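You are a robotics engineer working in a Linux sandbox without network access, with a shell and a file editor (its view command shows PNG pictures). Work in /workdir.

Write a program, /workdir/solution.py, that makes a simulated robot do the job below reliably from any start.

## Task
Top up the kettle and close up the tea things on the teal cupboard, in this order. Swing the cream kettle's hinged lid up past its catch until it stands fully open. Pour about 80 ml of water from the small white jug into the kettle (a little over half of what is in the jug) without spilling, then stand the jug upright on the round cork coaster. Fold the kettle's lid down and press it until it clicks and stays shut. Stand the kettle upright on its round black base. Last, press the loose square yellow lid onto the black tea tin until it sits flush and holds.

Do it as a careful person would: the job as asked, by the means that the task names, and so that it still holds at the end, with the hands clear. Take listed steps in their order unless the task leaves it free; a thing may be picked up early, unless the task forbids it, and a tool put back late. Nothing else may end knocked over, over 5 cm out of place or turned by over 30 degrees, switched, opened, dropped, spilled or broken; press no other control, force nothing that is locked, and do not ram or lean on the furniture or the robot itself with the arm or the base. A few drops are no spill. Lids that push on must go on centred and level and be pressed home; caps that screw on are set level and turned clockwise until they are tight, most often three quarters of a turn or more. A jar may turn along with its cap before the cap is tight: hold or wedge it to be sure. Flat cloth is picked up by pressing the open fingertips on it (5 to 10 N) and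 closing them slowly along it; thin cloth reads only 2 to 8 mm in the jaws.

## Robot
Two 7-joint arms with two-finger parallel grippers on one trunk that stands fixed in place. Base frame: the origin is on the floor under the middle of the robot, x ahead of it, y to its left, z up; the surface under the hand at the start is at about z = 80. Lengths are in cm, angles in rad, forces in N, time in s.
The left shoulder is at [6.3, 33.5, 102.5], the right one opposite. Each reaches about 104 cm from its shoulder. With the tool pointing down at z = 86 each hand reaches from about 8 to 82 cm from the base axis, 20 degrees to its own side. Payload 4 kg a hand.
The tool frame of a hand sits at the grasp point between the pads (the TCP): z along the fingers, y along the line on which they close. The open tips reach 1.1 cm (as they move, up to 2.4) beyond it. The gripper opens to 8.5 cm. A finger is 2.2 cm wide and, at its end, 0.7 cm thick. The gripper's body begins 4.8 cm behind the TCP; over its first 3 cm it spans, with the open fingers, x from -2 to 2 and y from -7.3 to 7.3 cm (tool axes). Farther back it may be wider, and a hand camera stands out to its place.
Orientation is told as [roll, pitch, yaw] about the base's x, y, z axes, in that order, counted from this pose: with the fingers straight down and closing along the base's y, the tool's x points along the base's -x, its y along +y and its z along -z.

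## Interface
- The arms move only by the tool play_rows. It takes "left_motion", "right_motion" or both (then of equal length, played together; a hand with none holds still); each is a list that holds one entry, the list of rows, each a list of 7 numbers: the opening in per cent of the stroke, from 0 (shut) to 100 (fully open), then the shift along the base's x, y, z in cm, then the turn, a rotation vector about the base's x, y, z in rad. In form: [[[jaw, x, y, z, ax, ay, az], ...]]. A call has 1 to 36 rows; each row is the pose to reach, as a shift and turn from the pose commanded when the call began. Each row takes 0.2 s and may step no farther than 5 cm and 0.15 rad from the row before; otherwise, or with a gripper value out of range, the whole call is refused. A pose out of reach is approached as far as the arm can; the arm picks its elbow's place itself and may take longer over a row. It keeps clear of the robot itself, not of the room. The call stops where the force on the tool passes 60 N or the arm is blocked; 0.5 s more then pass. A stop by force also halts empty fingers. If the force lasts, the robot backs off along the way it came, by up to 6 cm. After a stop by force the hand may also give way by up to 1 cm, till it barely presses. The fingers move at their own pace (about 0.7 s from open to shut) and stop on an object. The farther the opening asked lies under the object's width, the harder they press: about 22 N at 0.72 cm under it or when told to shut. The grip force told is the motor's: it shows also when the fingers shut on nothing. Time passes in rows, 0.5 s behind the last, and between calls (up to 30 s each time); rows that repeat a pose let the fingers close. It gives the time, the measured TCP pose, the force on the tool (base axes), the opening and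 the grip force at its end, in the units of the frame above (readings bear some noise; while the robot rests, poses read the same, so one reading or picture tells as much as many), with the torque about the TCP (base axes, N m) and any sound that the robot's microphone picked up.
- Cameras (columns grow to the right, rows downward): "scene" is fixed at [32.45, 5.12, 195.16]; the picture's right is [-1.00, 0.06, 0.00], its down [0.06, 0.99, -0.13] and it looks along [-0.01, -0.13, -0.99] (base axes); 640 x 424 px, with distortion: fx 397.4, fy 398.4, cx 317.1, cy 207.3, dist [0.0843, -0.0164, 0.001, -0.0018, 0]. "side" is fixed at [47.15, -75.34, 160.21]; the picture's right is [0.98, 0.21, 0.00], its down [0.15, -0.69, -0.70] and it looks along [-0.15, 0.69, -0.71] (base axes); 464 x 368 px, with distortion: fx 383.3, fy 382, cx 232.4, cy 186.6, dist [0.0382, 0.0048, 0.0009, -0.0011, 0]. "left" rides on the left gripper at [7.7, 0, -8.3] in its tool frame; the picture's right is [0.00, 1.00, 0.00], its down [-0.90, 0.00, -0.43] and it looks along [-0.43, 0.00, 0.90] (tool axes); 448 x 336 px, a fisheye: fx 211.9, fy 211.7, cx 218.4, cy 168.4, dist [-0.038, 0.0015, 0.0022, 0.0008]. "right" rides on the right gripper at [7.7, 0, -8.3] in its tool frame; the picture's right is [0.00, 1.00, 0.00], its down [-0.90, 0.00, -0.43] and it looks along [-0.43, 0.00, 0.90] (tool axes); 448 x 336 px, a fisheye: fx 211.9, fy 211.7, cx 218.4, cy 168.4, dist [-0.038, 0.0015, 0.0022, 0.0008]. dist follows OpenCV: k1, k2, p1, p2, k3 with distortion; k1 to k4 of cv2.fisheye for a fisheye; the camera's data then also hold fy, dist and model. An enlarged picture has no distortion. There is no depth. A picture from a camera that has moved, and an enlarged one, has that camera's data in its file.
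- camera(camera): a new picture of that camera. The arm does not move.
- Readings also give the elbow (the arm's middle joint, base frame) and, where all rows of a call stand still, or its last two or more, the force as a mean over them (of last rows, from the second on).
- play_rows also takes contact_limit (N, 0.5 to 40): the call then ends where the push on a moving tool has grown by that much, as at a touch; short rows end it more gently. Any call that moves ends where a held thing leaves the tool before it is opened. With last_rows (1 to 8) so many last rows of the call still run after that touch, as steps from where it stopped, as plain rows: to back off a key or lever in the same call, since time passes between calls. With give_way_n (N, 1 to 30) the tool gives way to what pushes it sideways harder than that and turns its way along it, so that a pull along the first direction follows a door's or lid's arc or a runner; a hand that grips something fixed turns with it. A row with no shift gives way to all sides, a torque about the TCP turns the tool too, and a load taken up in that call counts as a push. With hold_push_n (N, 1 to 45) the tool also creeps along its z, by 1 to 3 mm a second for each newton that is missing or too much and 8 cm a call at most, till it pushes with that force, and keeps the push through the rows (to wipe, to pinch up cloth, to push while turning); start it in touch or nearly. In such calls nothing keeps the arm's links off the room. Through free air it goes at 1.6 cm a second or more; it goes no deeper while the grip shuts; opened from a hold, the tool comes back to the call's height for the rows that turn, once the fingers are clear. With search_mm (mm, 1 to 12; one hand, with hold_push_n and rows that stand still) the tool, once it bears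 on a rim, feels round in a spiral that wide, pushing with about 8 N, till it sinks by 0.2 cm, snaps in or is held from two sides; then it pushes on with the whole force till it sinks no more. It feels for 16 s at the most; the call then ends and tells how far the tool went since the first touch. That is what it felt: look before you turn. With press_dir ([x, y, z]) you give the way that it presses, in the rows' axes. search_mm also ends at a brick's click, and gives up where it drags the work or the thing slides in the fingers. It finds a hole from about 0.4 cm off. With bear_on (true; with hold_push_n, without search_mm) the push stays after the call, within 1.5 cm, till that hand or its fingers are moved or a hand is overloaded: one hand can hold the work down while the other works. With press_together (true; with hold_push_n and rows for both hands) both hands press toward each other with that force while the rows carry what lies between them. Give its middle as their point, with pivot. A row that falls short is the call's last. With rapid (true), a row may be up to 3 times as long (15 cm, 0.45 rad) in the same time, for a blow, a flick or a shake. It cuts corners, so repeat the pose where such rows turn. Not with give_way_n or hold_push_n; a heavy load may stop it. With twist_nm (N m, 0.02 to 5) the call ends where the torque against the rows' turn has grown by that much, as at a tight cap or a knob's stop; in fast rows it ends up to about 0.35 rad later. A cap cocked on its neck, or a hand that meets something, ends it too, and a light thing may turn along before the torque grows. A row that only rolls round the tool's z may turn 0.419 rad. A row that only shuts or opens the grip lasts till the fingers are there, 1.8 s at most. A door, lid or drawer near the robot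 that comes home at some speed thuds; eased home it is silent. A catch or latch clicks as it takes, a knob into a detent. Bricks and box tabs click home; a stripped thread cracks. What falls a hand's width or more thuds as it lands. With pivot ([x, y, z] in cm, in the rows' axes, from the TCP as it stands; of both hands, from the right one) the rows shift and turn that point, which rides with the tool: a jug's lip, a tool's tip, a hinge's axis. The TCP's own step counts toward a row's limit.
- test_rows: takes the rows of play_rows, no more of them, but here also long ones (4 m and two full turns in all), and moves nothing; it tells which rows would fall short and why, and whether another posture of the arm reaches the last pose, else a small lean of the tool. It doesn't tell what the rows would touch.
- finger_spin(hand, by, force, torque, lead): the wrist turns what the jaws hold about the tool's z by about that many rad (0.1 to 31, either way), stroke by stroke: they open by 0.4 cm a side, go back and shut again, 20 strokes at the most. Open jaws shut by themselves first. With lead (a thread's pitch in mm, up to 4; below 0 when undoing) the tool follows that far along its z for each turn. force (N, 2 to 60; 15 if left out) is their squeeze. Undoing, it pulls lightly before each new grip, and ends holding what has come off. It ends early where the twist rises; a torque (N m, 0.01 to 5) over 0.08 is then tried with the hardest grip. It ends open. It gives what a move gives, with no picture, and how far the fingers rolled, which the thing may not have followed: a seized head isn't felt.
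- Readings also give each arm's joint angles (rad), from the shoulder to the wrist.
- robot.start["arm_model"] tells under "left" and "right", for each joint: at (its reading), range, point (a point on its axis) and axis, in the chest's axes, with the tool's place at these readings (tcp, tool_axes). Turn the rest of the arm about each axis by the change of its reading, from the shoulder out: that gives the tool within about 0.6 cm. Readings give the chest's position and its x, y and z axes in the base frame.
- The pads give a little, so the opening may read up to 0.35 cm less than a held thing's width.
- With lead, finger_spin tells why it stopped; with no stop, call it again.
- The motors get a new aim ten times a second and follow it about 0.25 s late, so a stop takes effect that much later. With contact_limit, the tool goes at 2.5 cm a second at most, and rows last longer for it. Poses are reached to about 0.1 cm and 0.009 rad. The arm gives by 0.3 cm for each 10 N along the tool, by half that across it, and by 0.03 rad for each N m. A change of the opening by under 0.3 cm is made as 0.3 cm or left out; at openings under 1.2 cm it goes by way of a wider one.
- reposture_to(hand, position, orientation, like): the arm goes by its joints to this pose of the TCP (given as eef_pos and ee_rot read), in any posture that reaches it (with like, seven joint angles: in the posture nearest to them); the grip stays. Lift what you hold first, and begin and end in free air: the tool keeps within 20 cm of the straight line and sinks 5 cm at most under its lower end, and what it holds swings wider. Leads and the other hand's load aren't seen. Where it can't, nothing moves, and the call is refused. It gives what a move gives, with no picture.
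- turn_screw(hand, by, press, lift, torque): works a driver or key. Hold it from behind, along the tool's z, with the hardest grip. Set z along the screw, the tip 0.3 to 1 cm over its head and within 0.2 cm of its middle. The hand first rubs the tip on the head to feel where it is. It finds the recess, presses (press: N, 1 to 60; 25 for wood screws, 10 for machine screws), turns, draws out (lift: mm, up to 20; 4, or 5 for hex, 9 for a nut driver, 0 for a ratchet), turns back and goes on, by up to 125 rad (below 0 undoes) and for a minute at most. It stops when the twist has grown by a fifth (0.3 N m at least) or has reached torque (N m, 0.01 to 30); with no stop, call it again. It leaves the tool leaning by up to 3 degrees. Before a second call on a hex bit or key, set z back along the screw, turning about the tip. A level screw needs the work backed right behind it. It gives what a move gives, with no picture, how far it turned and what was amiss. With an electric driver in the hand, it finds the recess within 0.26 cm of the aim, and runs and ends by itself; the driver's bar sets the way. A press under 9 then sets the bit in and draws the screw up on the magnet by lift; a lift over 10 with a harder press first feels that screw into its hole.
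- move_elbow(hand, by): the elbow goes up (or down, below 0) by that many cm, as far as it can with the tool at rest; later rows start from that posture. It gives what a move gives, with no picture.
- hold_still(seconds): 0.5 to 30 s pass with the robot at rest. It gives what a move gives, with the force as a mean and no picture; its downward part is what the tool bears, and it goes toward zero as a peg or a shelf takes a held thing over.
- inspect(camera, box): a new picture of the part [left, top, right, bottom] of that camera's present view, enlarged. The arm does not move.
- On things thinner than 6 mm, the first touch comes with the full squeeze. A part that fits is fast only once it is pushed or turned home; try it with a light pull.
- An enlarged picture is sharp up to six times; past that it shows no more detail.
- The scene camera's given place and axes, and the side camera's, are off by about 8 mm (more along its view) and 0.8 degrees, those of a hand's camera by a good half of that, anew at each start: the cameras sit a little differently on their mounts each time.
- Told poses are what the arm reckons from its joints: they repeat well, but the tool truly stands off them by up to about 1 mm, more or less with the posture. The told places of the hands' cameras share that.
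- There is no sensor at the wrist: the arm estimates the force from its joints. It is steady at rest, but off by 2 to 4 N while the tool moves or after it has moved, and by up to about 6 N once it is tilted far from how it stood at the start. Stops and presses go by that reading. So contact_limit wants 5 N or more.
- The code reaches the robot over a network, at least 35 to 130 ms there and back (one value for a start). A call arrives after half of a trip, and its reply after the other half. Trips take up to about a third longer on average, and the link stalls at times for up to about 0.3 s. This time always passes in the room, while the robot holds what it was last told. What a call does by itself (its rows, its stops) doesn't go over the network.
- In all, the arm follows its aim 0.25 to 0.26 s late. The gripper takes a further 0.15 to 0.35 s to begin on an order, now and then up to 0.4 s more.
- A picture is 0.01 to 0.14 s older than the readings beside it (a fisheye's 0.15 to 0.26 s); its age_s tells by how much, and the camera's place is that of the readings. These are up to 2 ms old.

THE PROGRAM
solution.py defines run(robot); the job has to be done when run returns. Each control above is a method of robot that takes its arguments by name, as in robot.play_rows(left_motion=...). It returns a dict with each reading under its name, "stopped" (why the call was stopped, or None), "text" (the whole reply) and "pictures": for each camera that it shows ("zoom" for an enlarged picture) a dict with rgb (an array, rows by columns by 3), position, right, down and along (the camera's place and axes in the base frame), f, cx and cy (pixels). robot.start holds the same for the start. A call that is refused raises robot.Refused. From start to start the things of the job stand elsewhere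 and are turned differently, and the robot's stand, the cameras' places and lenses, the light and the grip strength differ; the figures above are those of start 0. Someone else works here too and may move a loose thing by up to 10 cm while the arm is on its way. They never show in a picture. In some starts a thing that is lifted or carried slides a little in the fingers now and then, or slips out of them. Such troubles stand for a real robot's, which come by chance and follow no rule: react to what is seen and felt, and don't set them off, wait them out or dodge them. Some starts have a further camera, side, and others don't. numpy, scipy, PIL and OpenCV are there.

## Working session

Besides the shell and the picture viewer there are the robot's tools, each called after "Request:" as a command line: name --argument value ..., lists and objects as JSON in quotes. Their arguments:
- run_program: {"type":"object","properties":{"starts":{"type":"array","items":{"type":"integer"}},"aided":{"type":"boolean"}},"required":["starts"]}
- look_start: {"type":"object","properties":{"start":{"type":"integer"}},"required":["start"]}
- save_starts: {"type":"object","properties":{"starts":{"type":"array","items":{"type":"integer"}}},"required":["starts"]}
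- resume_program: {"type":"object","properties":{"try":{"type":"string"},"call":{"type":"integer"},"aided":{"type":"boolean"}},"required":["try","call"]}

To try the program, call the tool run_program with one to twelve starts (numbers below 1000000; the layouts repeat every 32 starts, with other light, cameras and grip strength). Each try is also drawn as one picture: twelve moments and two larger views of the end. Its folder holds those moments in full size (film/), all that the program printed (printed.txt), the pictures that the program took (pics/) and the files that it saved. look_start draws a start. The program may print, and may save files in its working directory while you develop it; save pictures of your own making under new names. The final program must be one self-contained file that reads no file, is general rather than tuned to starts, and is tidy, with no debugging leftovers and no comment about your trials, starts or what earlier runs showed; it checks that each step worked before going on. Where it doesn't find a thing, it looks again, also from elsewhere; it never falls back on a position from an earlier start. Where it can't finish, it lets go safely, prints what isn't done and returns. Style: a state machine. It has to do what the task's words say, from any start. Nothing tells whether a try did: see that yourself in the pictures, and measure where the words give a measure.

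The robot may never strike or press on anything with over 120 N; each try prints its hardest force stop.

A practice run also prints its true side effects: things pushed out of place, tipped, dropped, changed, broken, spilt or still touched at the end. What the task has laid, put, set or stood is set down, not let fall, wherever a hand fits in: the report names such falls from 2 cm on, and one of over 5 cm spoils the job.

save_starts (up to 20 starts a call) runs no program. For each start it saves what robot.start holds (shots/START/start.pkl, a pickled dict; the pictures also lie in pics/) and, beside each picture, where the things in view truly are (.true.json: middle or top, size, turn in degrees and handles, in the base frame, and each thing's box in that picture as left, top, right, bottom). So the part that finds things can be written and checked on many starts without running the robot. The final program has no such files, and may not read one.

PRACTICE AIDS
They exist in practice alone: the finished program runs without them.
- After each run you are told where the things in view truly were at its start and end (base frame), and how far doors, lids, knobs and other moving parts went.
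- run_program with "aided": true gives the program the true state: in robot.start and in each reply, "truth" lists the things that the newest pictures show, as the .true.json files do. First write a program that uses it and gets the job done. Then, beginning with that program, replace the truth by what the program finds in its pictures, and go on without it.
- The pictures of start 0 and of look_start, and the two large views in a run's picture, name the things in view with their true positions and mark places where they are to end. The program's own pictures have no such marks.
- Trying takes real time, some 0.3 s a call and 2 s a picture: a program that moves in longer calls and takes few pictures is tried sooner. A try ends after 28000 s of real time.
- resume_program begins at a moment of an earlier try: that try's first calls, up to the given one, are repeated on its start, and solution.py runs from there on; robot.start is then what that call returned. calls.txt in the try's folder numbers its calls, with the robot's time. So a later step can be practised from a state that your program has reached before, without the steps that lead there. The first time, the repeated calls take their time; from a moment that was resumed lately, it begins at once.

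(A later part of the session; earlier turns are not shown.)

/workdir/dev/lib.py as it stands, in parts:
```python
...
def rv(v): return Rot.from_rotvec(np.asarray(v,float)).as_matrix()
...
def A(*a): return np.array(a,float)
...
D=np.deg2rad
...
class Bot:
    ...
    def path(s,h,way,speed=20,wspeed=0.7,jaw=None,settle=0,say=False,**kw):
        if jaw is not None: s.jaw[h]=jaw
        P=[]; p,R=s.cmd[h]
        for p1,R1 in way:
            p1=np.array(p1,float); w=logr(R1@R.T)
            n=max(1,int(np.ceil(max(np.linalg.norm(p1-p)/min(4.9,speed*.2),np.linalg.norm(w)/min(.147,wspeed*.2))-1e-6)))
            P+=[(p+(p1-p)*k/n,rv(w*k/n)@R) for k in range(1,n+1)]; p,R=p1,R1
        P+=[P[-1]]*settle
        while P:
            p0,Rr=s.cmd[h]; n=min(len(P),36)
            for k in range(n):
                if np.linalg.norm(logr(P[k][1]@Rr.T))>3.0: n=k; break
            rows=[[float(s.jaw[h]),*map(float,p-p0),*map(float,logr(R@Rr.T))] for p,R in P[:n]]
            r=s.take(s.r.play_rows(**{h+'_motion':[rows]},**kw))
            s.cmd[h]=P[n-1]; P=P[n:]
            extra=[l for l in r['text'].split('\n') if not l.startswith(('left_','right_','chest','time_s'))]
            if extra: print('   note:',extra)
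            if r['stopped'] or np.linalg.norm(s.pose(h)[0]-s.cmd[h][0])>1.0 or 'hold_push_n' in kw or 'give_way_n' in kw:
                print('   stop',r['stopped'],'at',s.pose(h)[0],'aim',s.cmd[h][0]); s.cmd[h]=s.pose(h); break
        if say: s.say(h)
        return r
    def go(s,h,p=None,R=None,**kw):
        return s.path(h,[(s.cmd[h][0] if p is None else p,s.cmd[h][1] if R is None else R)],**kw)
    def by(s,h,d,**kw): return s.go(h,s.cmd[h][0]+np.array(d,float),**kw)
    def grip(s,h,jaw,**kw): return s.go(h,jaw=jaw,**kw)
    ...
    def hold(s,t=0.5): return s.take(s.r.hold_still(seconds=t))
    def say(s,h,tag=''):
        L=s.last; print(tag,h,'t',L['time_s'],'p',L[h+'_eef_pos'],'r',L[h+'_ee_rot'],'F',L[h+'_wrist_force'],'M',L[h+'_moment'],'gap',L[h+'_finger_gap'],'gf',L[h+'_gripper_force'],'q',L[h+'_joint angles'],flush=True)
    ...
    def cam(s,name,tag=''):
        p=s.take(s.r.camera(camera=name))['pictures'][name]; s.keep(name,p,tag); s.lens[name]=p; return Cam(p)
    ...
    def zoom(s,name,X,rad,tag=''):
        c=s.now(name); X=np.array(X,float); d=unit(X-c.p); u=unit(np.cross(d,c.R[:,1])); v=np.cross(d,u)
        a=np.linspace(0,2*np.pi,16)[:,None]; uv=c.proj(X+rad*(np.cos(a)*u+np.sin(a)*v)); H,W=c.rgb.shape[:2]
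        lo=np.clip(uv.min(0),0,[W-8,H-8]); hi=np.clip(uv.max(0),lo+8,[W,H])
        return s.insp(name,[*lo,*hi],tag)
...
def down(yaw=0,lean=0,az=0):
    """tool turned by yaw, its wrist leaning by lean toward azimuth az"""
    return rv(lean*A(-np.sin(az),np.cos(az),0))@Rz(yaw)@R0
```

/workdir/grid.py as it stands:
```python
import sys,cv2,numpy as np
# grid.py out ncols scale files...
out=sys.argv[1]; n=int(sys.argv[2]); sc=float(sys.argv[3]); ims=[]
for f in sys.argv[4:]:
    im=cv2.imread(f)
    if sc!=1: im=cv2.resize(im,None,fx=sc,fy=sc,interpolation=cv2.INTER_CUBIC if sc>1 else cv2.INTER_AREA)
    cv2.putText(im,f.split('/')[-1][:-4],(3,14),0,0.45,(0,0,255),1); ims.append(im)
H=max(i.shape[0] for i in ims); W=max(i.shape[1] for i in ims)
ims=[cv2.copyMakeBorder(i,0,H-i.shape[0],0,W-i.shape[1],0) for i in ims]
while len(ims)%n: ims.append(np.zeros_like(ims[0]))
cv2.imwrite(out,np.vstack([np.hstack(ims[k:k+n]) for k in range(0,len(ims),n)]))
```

View /workdir/v/a.png

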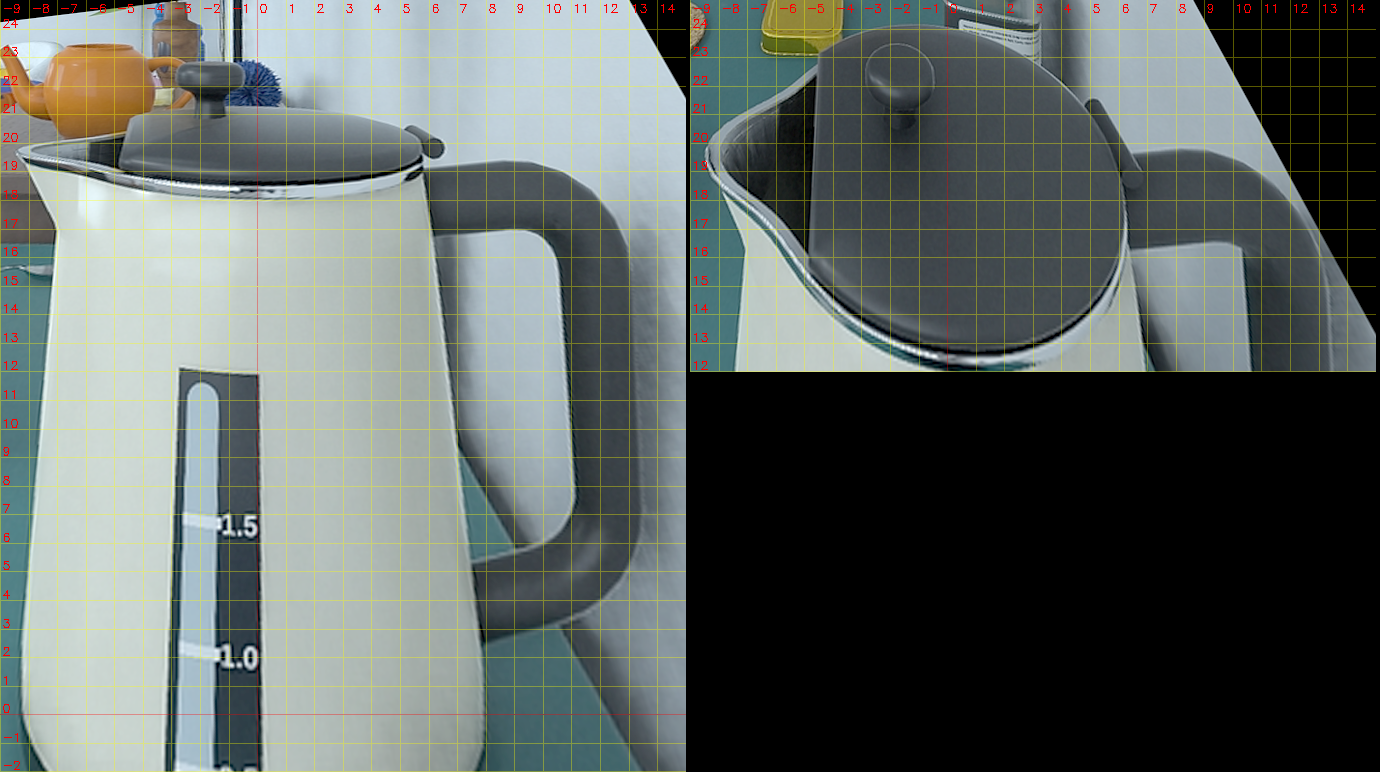

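View /workdir/v/b.png

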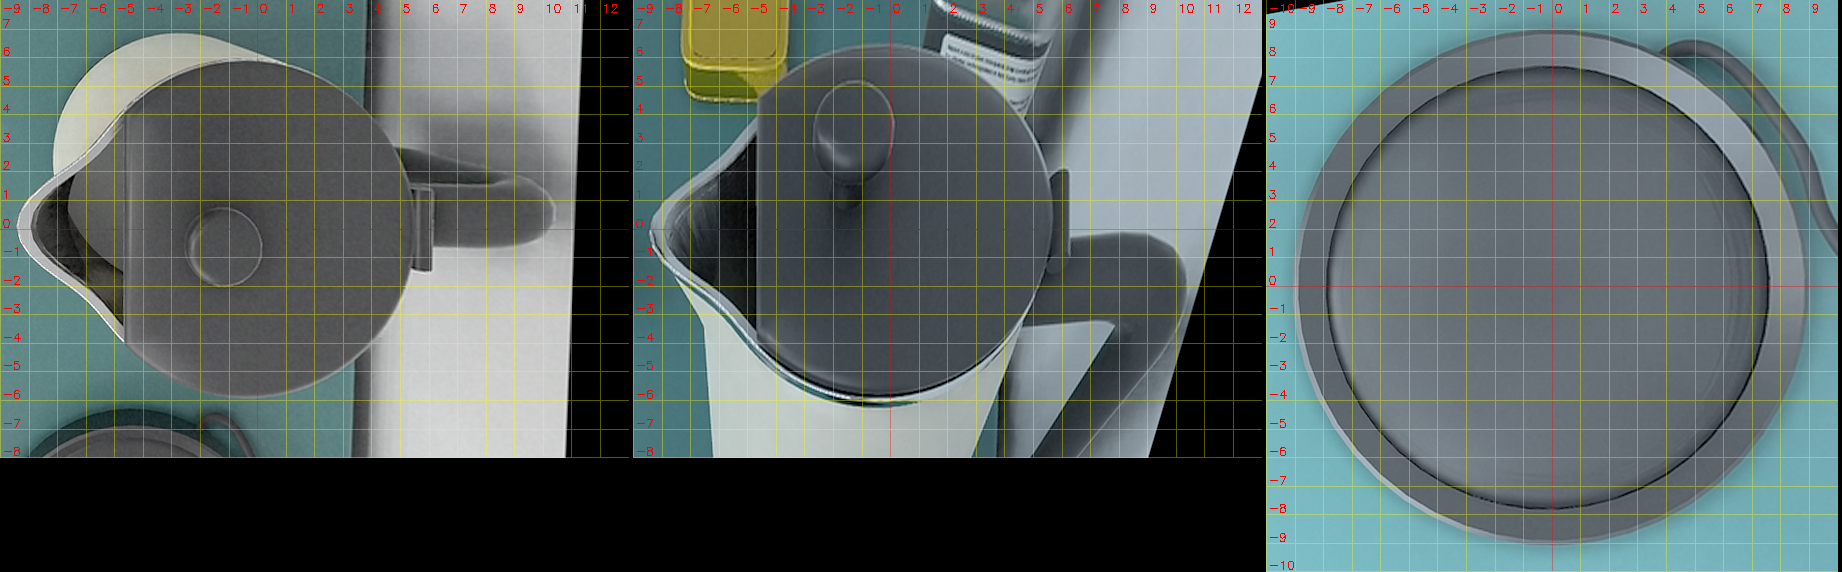

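```bash
cd /workdir; sed -i "s/if not l.startswith(('left_','right_','chest','time_s'))\]/if not l.startswith(('left_','right_','chest','time_s')) and 'joints allow' not in l]/" dev/lib.py; cat > solution.py <<'E'
import sys; sys.path.insert(0,'/workdir/dev')
from lib import *
def run(robot):
    b=Bot(robot); T=b.truth; Z=A(0,0,1); h='right'
    b.go('left',A(30,35,120))
    L=T['kettle lid']; H=A(*L['pivot']); y=D(T['kettle']['yaw']); U=A(np.cos(y),np.sin(y),0); V=np.cross(Z,U)
    def knob(f): return H+rv(V*f)@(-7.4*U+2.35*Z)
    def st(tag): b.say(h,tag); print('    lid',T['kettle lid']['now'],T['kettle']['centre'],T['kettle']['tilt'])
    R=down(0)
    b.go(h,knob(0)+8*Z,R,jaw=55); b.go(h,knob(0)+1.55*Z,speed=8,settle=1); st('at'); b.cam(h)
    b.grip(h,0,settle=4); st('grip'); b.cam(h)
    for f in (1,2,3,4,6,8,12,20,30,45,60,70,78,82):
        b.go(h,knob(D(f))+1.55*Z,speed=4); st(f)
    b.cam(h); b.zoom('side',knob(1),12)
    b.grip(h,55,settle=3); st('open'); b.by(h,[0,0,8]); b.hold(2); st('free')
    b.cam(h)
    # shut it with closed fingers
    b.go(h,knob(D(82))+8*Z+2.5*U,jaw=0); b.go(h,H+3*U+11.5*Z,speed=8); st('behind')
    for k in range(14):
        b.by(h,-0.7*U,speed=4); st('push')
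    b.cam(h);b.zoom('side',knob(1),12)
E
```

```text
(no output)
```

Request:
run_program --starts '[5]' --aided true

```text
start 5: the program ran to its end; ended at 41 s after 45 calls; force stops 0; side effects: none; picture: runs/006_start5/film.png
truly, at the start (base frame, cm): kettle lid middle [53.4, -9.7, 99.9], turned to -0.0 degrees (shut 0.0, open 82.0); milk jug middle [29.9, 2.3, 85.0], turned -100.0 degrees; kettle middle [50.6, -9.6, 89.8], turned 180.0 degrees; coaster middle [33.2, 24.5, 80.3], turned 106.0 degrees; electric kettle base top [35.8, -39.0, 81.7], turned 22.0 degrees; tea tin middle [61.3, 9.1, 85.6], turned -19.0 degrees; kettle switch middle [48.2, 0.1, 82.2], turned to -0.0 degrees (shut 0.0, open 14.0); lid middle [46.0, 27.0, 80.9], turned 0.0 degrees; kettle base middle [35.8, -39.0, 81.1], turned -68.0 degrees
truly, at the end (base frame, cm): kettle lid middle [53.3, -9.6, 99.9], turned to -0.0 degrees (shut 0.0, open 82.0); milk jug middle [29.9, 2.3, 85.0], turned -100.0 degrees; kettle middle [50.5, -9.5, 89.8], turned 180.0 degrees; coaster middle [33.2, 24.5, 80.3], turned 106.0 degrees; electric kettle base top [35.8, -39.0, 81.7], turned 22.0 degrees; tea tin middle [61.3, 9.1, 85.6], turned -19.0 degrees; kettle switch middle [48.2, 0.1, 82.2], turned to 0.0 degrees (shut 0.0, open 14.0); kettle cord middle [55.6, -40.6, 86.7]; teaspoon middle [35.0, 37.0, 80.7], turned 10.0 degrees; kettle plug middle [66.8, -46.0, 98.0], turned -90.0 degrees; lid middle [46.0, 27.0, 80.9], turned 0.0 degrees; dial middle [57.0, 38.0, 84.8], turned to 0.0 degrees (shut 0.0, open 355.0)
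truly, parts that move: kettle lid turns from 0 (shut) to 82 (open) degrees: -0 at the start, -0 to 82 on the way, -0 at the end; kettle switch turns from 0 (shut) to 14 (open) degrees: -0 at the start, -0 to -0 on the way, 0 at the end; dial turns from 0 (shut) to 355 (open) degrees: 0 at the start, 0 to 0 on the way, 0 at the end
8] 0
push right t 32.1 p [46.59, -9.59, 111.45] r [0.002, -0.002, 0.0] F [0.6, 0.2, 2.1] M [0.0, 0.24, -0.11] gap 0.0 gf 23.9 q [0.492, 0.375, -0.044, 1.171, 0.016, 1.593, 2.609]
    lid 82.0 [50.5, -9.5, 89.8] 0
push right t 32.9 p [47.28, -9.62, 111.42] r [0.0, 0.0, 0.0] F [-0.8, 0.7, 0.7] M [-0.18, 0.0, -0.11] gap 0.0 gf 23.9 q [0.485, 0.391, -0.044, 1.148, 0.016, 1.6, 2.616]
    lid 81.4 [50.5, -9.5, 89.8] 0
push right t 33.7 p [47.99, -9.59, 111.41] r [0.0, 0.0, 0.0] F [-1.1, -0.9, 1.5] M [0.06, -0.08, -0.05] gap 0.0 gf 23.9 q [0.48, 0.408, -0.042, 1.122, 0.016, 1.611, 2.623]
    lid 77.2 [50.5, -9.5, 89.8] 0
push right t 34.5 p [48.69, -9.63, 111.49] r [0.002, -0.002, 0.0] F [-0.4, 0.1, 1.3] M [-0.12, 0.02, -0.03] gap 0.0 gf 24.3 q [0.473, 0.422, -0.042, 1.098, 0.017, 1.62, 2.632]
    lid 38.9 [50.5, -9.5, 89.8] 0
   note: ['heard: click']
push right t 35.2 p [49.4, -9.6, 111.35] r [0.0, 0.0, 0.002] F [-0.3, -0.1, 1.5] M [-0.03, -0.02, -0.09] gap 0.0 gf 23.7 q [0.468, 0.442, -0.042, 1.073, 0.017, 1.627, 2.639]
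    lid -0.0 [50.5, -9.5, 89.8] 0
push right t 36.0 p [50.07, -9.58, 111.46] r [0.002, 0.0, 0.0] F [-0.1, -0.1, 0.4] M [0.11, -0.11, -0.1] gap 0.0 gf 24.0 q [0.463, 0.457, -0.04, 1.045, 0.017, 1.637, 2.644]
    lid -0.0 [50.5, -9.5, 89.8] 0
push right t 36.8 p [50.79, -9.61, 111.43] r [0.002, 0.0, 0.0] F [0.6, 0.2, 1.4] M [0.11, 0.02, -0.09] gap 0.0 gf 24.0 q [0.476, 0.473, -0.002, 1.021, 0.0, 1.648, 2.663]
    lid -0.0 [50.5, -9.5, 89.8] 0
push right t 37.6 p [51.51, -9.62, 111.37] r [0.002, 0.0, 0.002] F [0.2, 0.8, 0.6] M [-0.01, -0.11, -0.1] gap 0.0 gf 24.7 q [0.471, 0.49, -0.002, 0.993, 0.0, 1.656, 2.67]
    lid -0.0 [50.5, -9.5, 89.8] 0
push right t 38.4 p [52.15, -9.61, 111.37] r [0.002, 0.0, 0.0] F [0.6, 1.0, 0.7] M [0.01, -0.02, -0.13] gap 0.0 gf 23.9 q [0.464, 0.508, -0.002, 0.965, 0.0, 1.669, 2.676]
    lid -0.0 [50.5, -9.5, 89.8] 0
push right t 39.1 p [52.89, -9.64, 111.43] r [0.002, 0.0, 0.0] F [-0.7, 0.8, 0.8] M [0.0, -0.23, 0.03] gap 0.0 gf 24.5 q [0.457, 0.527, -0.002, 0.932, 0.0, 1.682, 2.683]
    lid -0.0 [50.5, -9.5, 89.8] 0
push right t 39.9 p [53.62, -9.59, 111.38] r [0.002, 0.0, 0.0] F [0.4, 0.2, 0.9] M [0.0, -0.1, -0.05] gap 0.0 gf 23.8 q [0.452, 0.546, -0.002, 0.901, 0.0, 1.693, 2.688]
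    lid -0.0 [50.5, -9.5, 89.8] 0
push right t 40.7 p [54.29, -9.64, 111.44] r [0.002, 0.0, 0.0] F [-0.7, 1.0, 1.0] M [-0.07, -0.12, 0.05] gap 0.0 gf 24.3 q [0.447, 0.564, -0.002, 0.867, 0.0, 1.709, 2.693]
    lid -0.0 [50.5, -9.5, 89.8] 0
```

```bash
cd /workdir; head -48 runs/006_start5/printed.txt | sed 's/ q \[.*//; s/ r \[[^]]*\]//' | paste -sd' ' | sed 's/\(\] [0-9]\) /\1\n/g' | cut -c1-220; python3 grid.py v/a.png 4 1 $(ls runs/006_start5/pics/*.png | grep -v 000_)
```

```text
at right t 5.7 p [54.92, -9.61, 103.84] F [1.0, 0.5, 1.6] M [-0.08, 0.25, -0.26] gap 4.72 gf 0.1     lid -0.0 [50.6, -9.6, 89.8] 0
grip right t 8.0 p [54.92, -9.65, 103.88] F [0.9, -0.7, 2.0] M [-0.14, 0.24, -0.25] gap 2.41 gf 31.0     lid -0.0 [50.6, -9.6, 89.8] 0
1 right t 8.9 p [54.91, -9.63, 103.91] F [1.3, -1.3, 1.3] M [-0.36, 0.15, -0.18] gap 2.41 gf 31.1     lid 0.4 [50.6, -9.6, 89.8] 0
2 right t 9.6 p [54.87, -9.61, 104.02] F [2.6, -1.1, 0.1] M [-0.18, 0.05, -0.17] gap 2.41 gf 30.5     lid 1.3 [50.6, -9.5, 89.8] 0
3 right t 10.4 p [54.83, -9.61, 104.13] F [2.6, -1.5, 1.1] M [-0.13, 0.06, -0.19] gap 2.41 gf 31.0     lid 2.1 [50.6, -9.5, 89.8] 0
4 right t 11.2 p [54.77, -9.59, 104.28] F [2.7, 0.9, -0.2] M [-0.23, 0.09, -0.2] gap 2.41 gf 31.3     lid 3.2 [50.5, -9.5, 89.8] 0
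6 right t 12.0 p [54.68, -9.59, 104.53] F [3.7, -0.5, 0.4] M [0.0, 0.29, -0.16] gap 2.41 gf 30.7     lid 5.1 [50.5, -9.5, 89.8] 0
8 right t 12.8 p [54.53, -9.6, 104.81] F [0.6, -1.7, -0.2] M [0.07, 0.11, -0.24] gap 2.41 gf 30.8     lid 7.6 [50.5, -9.5, 89.8] 0
12 right t 13.6 p [54.31, -9.6, 105.31] F [2.6, -0.6, -0.6] M [-0.03, 0.19, -0.27] gap 2.41 gf 30.6     lid 11.8 [50.5, -9.5, 89.8] 0
20 right t 14.5 p [53.76, -9.59, 106.22] F [3.5, 0.4, 0.0] M [0.05, 0.04, -0.15] gap 2.41 gf 31.1     lid 19.5 [50.5, -9.5, 89.8] 0
30 right t 15.5 p [52.76, -9.6, 107.32] F [3.4, 0.4, 2.4] M [0.01, -0.09, -0.21] gap 2.41 gf 31.2     lid 30.3 [50.5, -9.5, 89.8] 0
45 right t 16.7 p [51.11, -9.59, 108.51] F [4.8, 0.1, 3.4] M [-0.06, 0.02, -0.1] gap 2.41 gf 31.4     lid 45.4 [50.5, -9.5, 89.8] 0
60 right t 17.9 p [49.12, -9.59, 109.27] F [3.2, -0.1, 4.6] M [0.01, 0.1, -0.03] gap 2.41 gf 30.4     lid 61.3 [50.5, -9.5, 89.8] 0
70 right t 18.9 p [47.82, -9.56, 109.42] F [1.7, -1.2, 3.4] M [0.22, -0.11, 0.03] gap 2.41 gf 30.9     lid 70.9 [50.5, -9.5, 89.8] 0
78 right t 19.8 p [46.65, -9.56, 109.37] F [1.2, -0.3, 5.1] M [0.25, -0.08, 0.04] gap 2.41 gf 31.1     lid 79.7 [50.5, -9.5, 89.8] 0
82 right t 20.6 p [46.22, -9.56, 109.35] F [3.2, 0.9, 4.6] M [0.09, -0.08, -0.03] gap 2.41 gf 30.8     lid 82.0 [50.5, -9.5, 89.8] 0
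open right t 23.5 p [46.22, -9.55, 109.35] F [0.3, 0.4, 1.2] M [0.05, 0.02, -0.05] gap 4.64 gf 0.0     lid 82.0 [50.5, -9.5, 89.8] 0
free right t 27.1 p [46.2, -9.55, 117.09] F [0.8, -0.3, 0.6] M [0.07, 0.06, -0.03] gap 4.64 gf 0.2     lid 82.0 [50.5, -9.5, 89.8] 0
behind right t 29.8 p [44.45, -9.63, 111.36] F [-0.2, -0.2, 1.3] M [0.03, 0.02, -0.14] gap 0.0 gf 24.7     lid 82.0 [50.5, -9.5, 89.8] 0
push right t 30.6 p [45.18, -9.65, 111.44] F [0.6, -0.7, 0.8] M [0.12, 0.16, -0.11] gap 0.0 gf 24.3     lid 82.0 [50.5, -9.5, 89.8] 0
push right t 31.3 p [45.92, -9.62, 111.47] F [-0.4, -0.4, 1.7] M [0.05, 0.06, -0.21] gap 0.0 gf 24.5     lid 82.0 [50.5, -9.5, 89.8] 0
push right t 32.1 p [46.59, -9.59, 111.45] F [0.6, 0.2, 2.1] M [0.0, 0.24, -0.11] gap 0.0 gf 23.9     lid 82.0 [50.5, -9.5, 89.8] 0
push right t 32.9 p [47.28, -9.62, 111.42] F [-0.8, 0.7, 0.7] M [-0.18, 0.0, -0.11] gap 0.0 gf 23.9     lid 81.4 [50.5, -9.5, 89.8] 0
push right t 33.7 p [47.99, -9.59, 111.41] F [-1.1, -0.9, 1.5] M [0.06, -0.08, -0.05] gap 0.0 gf 23.9     lid 77.2 [50.5, -9.5, 89.8] 0
```

View /workdir/v/a.png

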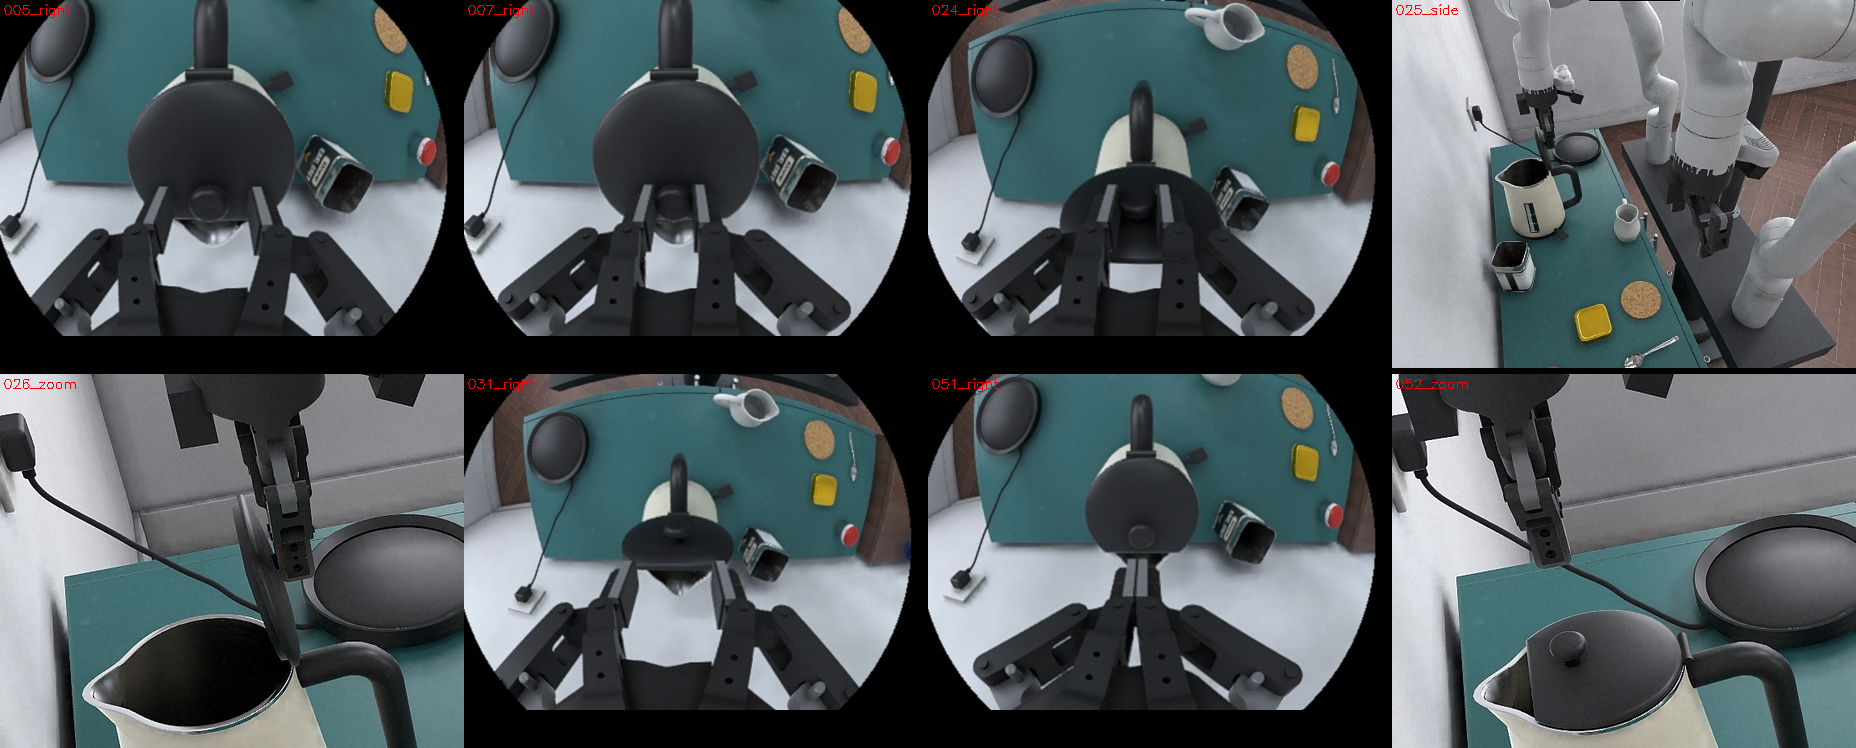

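```bash
cd /workdir; cat > solution.py <<'E'
import sys; sys.path.insert(0,'/workdir/dev')
from lib import *
def run(robot):
    b=Bot(robot); T=b.truth; Z=A(0,0,1); h='right'
    b.go('left',A(30,35,120))
    def st(tag): b.say(h,tag); print('    kettle',T['kettle']['centre'],T['kettle']['tilt'],T['kettle']['foot_top_z'])
    for (u,z,lean,deep) in [(8.3,18.1,0,1.0),(12.2,17.0,0,1.0),(9.0,18.1,0.9,.9),(12.2,12.5,0.9,.9)]:
        y=D(T['kettle']['yaw']); U=A(np.cos(y),np.sin(y),0); K=A(*T['kettle']['centre'][:2],80)-2.8*U
        R=down(0,lean,y); a=R[:,2]; p=K+u*U+z*Z-deep*a*.6
        b.go(h,p-8*a,R,jaw=60); b.go(h,p,speed=8); st('at'); b.grip(h,0,settle=4); st('grip')
        b.by(h,[0,0,1],speed=3); st('1'); b.by(h,[0,0,2],speed=3); b.hold(1); st('3'); b.zoom('side',K+12*Z,17); b.hold(3); st('3')
        b.by(h,[0,0,-3],speed=3); st('0'); b.grip(h,60,settle=3); b.go(h,p-8*a); st('off')
E
```

```text
(no output)
```

Request:
run_program --starts '[5]' --aided true

```text
start 5: the program ran to its end; ended at 74 s after 46 calls; force stops 0; side effects: none; picture: runs/007_start5/film.png
truly, at the start (base frame, cm): kettle lid middle [53.4, -9.7, 99.9], turned to -0.0 degrees (shut 0.0, open 82.0); milk jug middle [29.9, 2.3, 85.0], turned -100.0 degrees; kettle middle [50.6, -9.6, 89.8], turned 180.0 degrees; coaster middle [33.2, 24.5, 80.3], turned 106.0 degrees; electric kettle base top [35.8, -39.0, 81.7], turned 22.0 degrees; tea tin middle [61.3, 9.1, 85.6], turned -19.0 degrees; kettle switch middle [48.2, 0.1, 82.2], turned to -0.0 degrees (shut 0.0, open 14.0); lid middle [46.0, 27.0, 80.9], turned 0.0 degrees; kettle base middle [35.8, -39.0, 81.1], turned -68.0 degrees
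truly, at the end (base frame, cm): kettle lid middle [53.0, -9.5, 99.9], turned to -0.0 degrees (shut 0.0, open 82.0); milk jug middle [29.9, 2.3, 85.0], turned -100.0 degrees; kettle middle [50.2, -9.5, 89.8], turned -180.0 degrees; coaster middle [33.2, 24.5, 80.3], turned 106.0 degrees; electric kettle base top [35.8, -39.0, 81.7], turned 22.0 degrees; tea tin middle [61.3, 9.1, 85.6], turned -19.0 degrees; kettle switch middle [47.8, 0.2, 82.2], turned to 0.0 degrees (shut 0.0, open 14.0); kettle base middle [35.8, -39.0, 81.1], turned -68.0 degrees; kettle cord middle [55.6, -40.6, 86.7]; teaspoon middle [35.0, 37.0, 80.7], turned 10.0 degrees; lid middle [46.0, 27.0, 80.9], turned 0.0 degrees; dial middle [57.0, 38.0, 84.8], turned to 0.0 degrees (shut 0.0, open 355.0)
truly, parts that move: kettle lid turns from 0 (shut) to 82 (open) degrees: -0 at the start, -0 to -0 on the way, -0 at the end; kettle switch turns from 0 (shut) to 14 (open) degrees: -0 at the start, -0 to -0 on the way, 0 at the end; dial turns from 0 (shut) to 355 (open) degrees: 0 at the start, 0 to 0 on the way, 0 at the end
0.906, 0.197, -0.152, 2.29, 1.47, 0.775, 0.894]
    kettle [49.9, -9.7, 90.4] 4 [80.0, 100.9]
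3 right t 47.9 p [43.76, -9.67, 101.4] r [0.0, -0.895, 0.002] F [-0.9, 1.3, -9.6] M [-0.1, 0.07, 0.03] gap 2.41 gf 30.6 q [0.899, 0.15, -0.157, 2.262, 1.4, 0.78, 0.995]
    kettle [48.5, -9.6, 91.9] 13 [79.9, 103.9]
3 right t 51.6 p [43.77, -9.67, 101.4] r [0.0, -0.895, 0.002] F [-0.9, 1.4, -9.6] M [-0.12, 0.06, 0.01] gap 2.41 gf 30.7 q [0.899, 0.15, -0.157, 2.262, 1.4, 0.78, 0.995]
    kettle [48.5, -9.6, 91.9] 13 [79.9, 104.0]
0 right t 53.2 p [43.73, -9.58, 98.46] r [0.0, -0.902, 0.002] F [-1.1, 0.8, -1.2] M [-0.26, 0.11, -0.04] gap 2.41 gf 30.6 q [0.911, 0.227, -0.157, 2.314, 1.538, 0.787, 0.805]
    kettle [50.4, -9.5, 89.8] 0 [80.0, 99.6]
off right t 56.0 p [37.43, -9.65, 103.45] r [0.002, -0.902, 0.002] F [0.2, 1.0, 1.0] M [-0.04, 0.0, -0.03] gap 5.15 gf 0.1 q [1.012, 0.051, -0.265, 2.292, 1.22, 0.941, 1.021]
    kettle [50.4, -9.5, 89.8] 0 [80.0, 99.6]
at right t 58.5 p [40.55, -9.56, 92.84] r [0.0, -0.902, 0.002] F [0.4, 1.5, 1.4] M [-0.08, 0.16, -0.06] gap 5.15 gf 0.0 q [0.998, 0.382, -0.197, 2.429, 1.695, 0.887, 0.443]
    kettle [50.4, -9.5, 89.8] 0 [80.0, 99.6]
grip right t 60.7 p [40.53, -9.55, 92.87] r [0.0, -0.902, 0.0] F [0.4, 1.5, 1.4] M [-0.32, 0.33, -0.06] gap 2.27 gf 30.6 q [0.998, 0.382, -0.197, 2.429, 1.691, 0.887, 0.443]
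    kettle [50.4, -9.5, 89.8] 0 [80.0, 99.6]
1 right t 61.7 p [40.67, -9.53, 93.6] r [-0.002, -0.888, 0.0] F [0.5, 0.4, -8.7] M [-0.05, 0.26, -0.02] gap 2.27 gf 30.8 q [0.984, 0.347, -0.197, 2.409, 1.646, 0.86, 0.52]
    kettle [50.4, -9.5, 90.2] 2 [80.0, 100.4]
3 right t 64.7 p [40.57, -9.49, 95.83] r [-0.002, -0.894, 0.0] F [0.8, 1.0, -6.7] M [-0.15, 0.37, 0.05] gap 2.27 gf 30.8 q [0.981, 0.279, -0.202, 2.382, 1.559, 0.853, 0.641]
    kettle [50.1, -9.5, 91.3] 9 [79.9, 102.7]
3 right t 68.3 p [40.57, -9.49, 95.83] r [-0.002, -0.894, 0.0] F [0.8, 1.0, -6.6] M [-0.15, 0.36, 0.05] gap 2.27 gf 30.7 q [0.981, 0.278, -0.202, 2.382, 1.559, 0.853, 0.641]
    kettle [50.1, -9.5, 91.3] 9 [79.9, 102.7]
0 right t 69.9 p [40.4, -9.44, 92.96] r [0.0, -0.911, 0.003] F [-1.9, 1.0, -1.6] M [-0.17, -0.18, 0.1] gap 2.27 gf 31.0 q [1.002, 0.384, -0.206, 2.431, 1.691, 0.902, 0.435]
    kettle [50.3, -9.4, 89.8] 0 [80.0, 99.7]
off right t 73.7 p [34.22, -9.54, 97.82] r [0.0, -0.901, 0.002] F [0.1, 1.5, 0.8] M [-0.01, -0.05, -0.16] gap 5.11 gf 0.1 q [1.126, 0.194, -0.312, 2.407, 1.321, 0.993, 0.677]
    kettle [50.2, -9.5, 89.8] 0 [80.0, 99.6]
```

```bash
cd /workdir; cat > last.sh <<'E'
ls -d /workdir/runs/* | tail -${1:-1}
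E
r=$(sh last.sh); cat $r/printed.txt | sed 's/ q \[.*//; s/ r \[[^]]*\]//' | paste -sd' ' | sed 's/\(\[[0-9.]*, [0-9.]*\]\) /\1\n/g' | cut -c1-250; python3 grid.py v/a.png 4 1 $(ls $r/pics/*zoom.png)
```

```text
at right t 5.3 p [45.09, -9.56, 98.7] F [1.0, 0.4, 0.1] M [-0.04, 0.24, -0.18] gap 5.11 gf 0.1     kettle [50.6, -9.6, 89.8] 0 [80.0, 99.6]
grip right t 7.5 p [45.08, -9.58, 98.74] F [0.6, 0.5, 0.9] M [-0.12, 0.02, -0.27] gap 2.38 gf 30.6     kettle [50.6, -9.6, 89.8] 0 [80.0, 99.6]
1 right t 8.5 p [45.1, -9.62, 99.25] F [0.4, -0.5, -9.7] M [-0.05, 0.35, -0.18] gap 2.38 gf 30.7     kettle [50.3, -9.6, 90.1] 2 [80.0, 100.3]
3 right t 11.5 p [45.11, -9.63, 101.72] F [1.0, 0.9, -11.2] M [-0.05, 0.39, 0.02] gap 2.38 gf 31.0     kettle [48.8, -9.6, 91.8] 12 [79.9, 103.6]
3 right t 15.2 p [45.11, -9.63, 101.72] F [1.1, 1.0, -11.2] M [-0.05, 0.39, 0.02] gap 2.38 gf 31.4     kettle [48.8, -9.6, 91.8] 12 [79.9, 103.6]
0 right t 16.8 p [45.05, -9.6, 98.94] F [-0.6, 1.3, -2.5] M [-0.15, -0.33, 0.15] gap 2.38 gf 30.6     kettle [50.5, -9.6, 89.8] 0 [80.0, 99.7]
off right t 20.6 p [45.06, -9.58, 106.68] F [-0.9, 0.1, 0.0] M [-0.09, -0.08, -0.14] gap 5.11 gf 0.0     kettle [50.4, -9.6, 89.8] 0 [80.0, 99.6]
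at right t 23.3 p [41.0, -9.61, 97.56] F [-0.5, -0.2, 1.2] M [0.11, -0.05, -0.08] gap 5.11 gf 0.1     kettle [50.4, -9.6, 89.8] 0 [80.0, 99.6]
grip right t 25.4 p [40.99, -9.61, 97.6] F [-0.2, -0.3, 2.8] M [0.08, 0.2, -0.06] gap 2.38 gf 30.8     kettle [50.4, -9.6, 89.8] 0 [80.0, 99.6]
1 right t 26.4 p [41.07, -9.64, 98.33] F [1.8, -0.4, -7.5] M [0.06, 0.37, -0.1] gap 2.38 gf 30.7     kettle [50.2, -9.6, 90.2] 2 [80.0, 100.4]
3 right t 29.4 p [40.97, -9.6, 100.59] F [0.2, 0.0, -8.1] M [0.13, 0.11, -0.03] gap 2.38 gf 30.8     kettle [49.2, -9.6, 91.4] 10 [79.9, 102.9]
3 right t 33.1 p [40.97, -9.61, 100.6] F [0.2, 0.0, -8.0] M [0.13, 0.11, -0.03] gap 2.38 gf 31.2     kettle [49.2, -9.6, 91.4] 10 [79.9, 102.9]
0 right t 34.6 p [40.91, -9.56, 97.64] F [-2.0, 0.1, -0.7] M [-0.05, -0.05, 0.05] gap 2.38 gf 30.9     kettle [50.3, -9.5, 89.8] 0 [80.0, 99.6]
off right t 37.8 p [40.97, -9.59, 105.63] F [0.2, 0.9, 0.3] M [-0.04, -0.07, -0.1] gap 5.11 gf 0.0     kettle [50.4, -9.6, 89.8] 0 [80.0, 99.6]
at right t 41.7 p [43.73, -9.61, 98.42] F [-0.7, 1.5, 2.2] M [-0.1, 0.16, 0.05] gap 5.11 gf 0.0     kettle [50.4, -9.6, 89.8] 0 [80.0, 99.6]
grip right t 43.9 p [43.7, -9.6, 98.43] F [-0.6, 1.2, 2.0] M [0.04, 0.09, 0.25] gap 2.41 gf 31.1     kettle [50.3, -9.6, 89.8] 0 [80.0, 99.6]
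1 right t 45.0 p [43.76, -9.7, 99.37] F [1.0, 0.8, -9.4] M [-0.17, 0.42, 0.1] gap 2.41 gf 30.5     kettle [49.9, -9.7, 90.4] 4 [80.0, 100.9]
3 right t 47.9 p [43.76, -9.67, 101.4] F [-0.9, 1.3, -9.6] M [-0.1, 0.07, 0.03] gap 2.41 gf 30.6     kettle [48.5, -9.6, 91.9] 13 [79.9, 103.9]
3 right t 51.6 p [43.77, -9.67, 101.4] F [-0.9, 1.4, -9.6] M [-0.12, 0.06, 0.01] gap 2.41 gf 30.7     kettle [48.5, -9.6, 91.9] 13 [79.9, 104.0]
0 right t 53.2 p [43.73, -9.58, 98.46] F [-1.1, 0.8, -1.2] M [-0.26, 0.11, -0.04] gap 2.41 gf 30.6     kettle [50.4, -9.5, 89.8] 0 [80.0, 99.6]
off right t 56.0 p [37.43, -9.65, 103.45] F [0.2, 1.0, 1.0] M [-0.04, 0.0, -0.03] gap 5.15 gf 0.1     kettle [50.4, -9.5, 89.8] 0 [80.0, 99.6]
at right t 58.5 p [40.55, -9.56, 92.84] F [0.4, 1.5, 1.4] M [-0.08, 0.16, -0.06] gap 5.15 gf 0.0     kettle [50.4, -9.5, 89.8] 0 [80.0, 99.6]
grip right t 60.7 p [40.53, -9.55, 92.87] F [0.4, 1.5, 1.4] M [-0.32, 0.33, -0.06] gap 2.27 gf 30.6     kettle [50.4, -9.5, 89.8] 0 [80.0, 99.6]
1 right t 61.7 p [40.67, -9.53, 93.6] F [0.5, 0.4, -8.7] M [-0.05, 0.26, -0.02] gap 2.27 gf 30.8     kettle [50.4, -9.5, 90.2] 2 [80.0, 100.4]
3 right t 64.7 p [40.57, -9.49, 95.83] F [0.8, 1.0, -6.7] M [-0.15, 0.37, 0.05] gap 2.27 gf 30.8     kettle [50.1, -9.5, 91.3] 9 [79.9, 102.7]
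3 right t 68.3 p [40.57, -9.49, 95.83] F [0.8, 1.0, -6.6] M [-0.15, 0.36, 0.05] gap 2.27 gf 30.7     kettle [50.1, -9.5, 91.3] 9 [79.9, 102.7]
0 right t 69.9 p [40.4, -9.44, 92.96] F [-1.9, 1.0, -1.6] M [-0.17, -0.18, 0.1] gap 2.27 gf 31.0     kettle [50.3, -9.4, 89.8] 0 [80.0, 99.7]
off right t 73.7 p [34.22, -9.54, 97.82] F [0.1, 1.5, 0.8] M [-0.01, -0.05, -0.16] gap 5.11 gf 0.1     kettle [50.2, -9.5, 89.8] 0 [80.0, 99.6]
```

View /workdir/v/a.png

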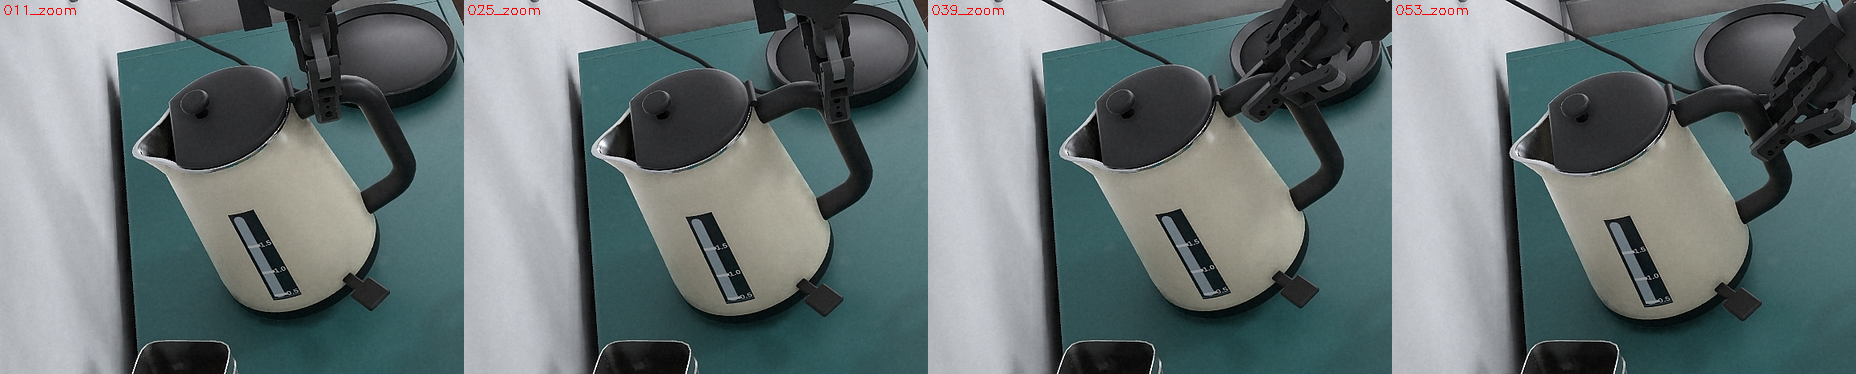

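```bash
cd /workdir; cat > solution.py <<'E'
import sys; sys.path.insert(0,'/workdir/dev')
from lib import *
def run(robot):
    b=Bot(robot); T=b.truth; Z=A(0,0,1); h='right'
    b.go('left',A(30,35,120))
    def st(tag): b.say(h,tag); print('    kettle',T['kettle']['centre'],T['kettle']['tilt'],T['kettle']['foot_top_z'])
    for (u,z,lean,tilt) in [(8.3,18.7,0.25,30),(8.6,15.6,0.0,20),(8.6,14.8,0.0,0)]:
        y=D(T['kettle']['yaw']); U=A(np.cos(y),np.sin(y),0); V=np.cross(Z,U); K=A(*T['kettle']['centre'][:2],80)-2.8*U
        R=down(0,lean,y); a=R[:,2]; p=K+u*U+z*Z; F=K-7.3*U
        b.go(h,p-8*a,R,jaw=60); b.go(h,p,speed=8,contact_limit=12); p=b.cmd[h][0]; st('at'); b.grip(h,0,settle=4); st('grip'); b.cam(h)
        way=[(F+rv(-V*f)@(p-F),rv(-V*f)@R) for f in D(np.linspace(0,tilt,11))]
        b.path(h,way[1:],speed=6); st('tilted')
        b.by(h,[0,0,1],speed=3); st('1'); b.by(h,[0,0,4],speed=3); b.hold(1); st('5'); b.zoom('side',K+12*Z,19); b.cam(h)
        b.by(h,[0,-8,0],speed=10);b.by(h,[0,8,0],speed=10); b.hold(3); st('5')
        b.by(h,[0,0,-5],speed=3); st('0'); b.path(h,way[::-1],speed=6); st('back'); b.grip(h,60,settle=3); b.go(h,p-8*a); st('off')
E
```

```text
(no output)
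```

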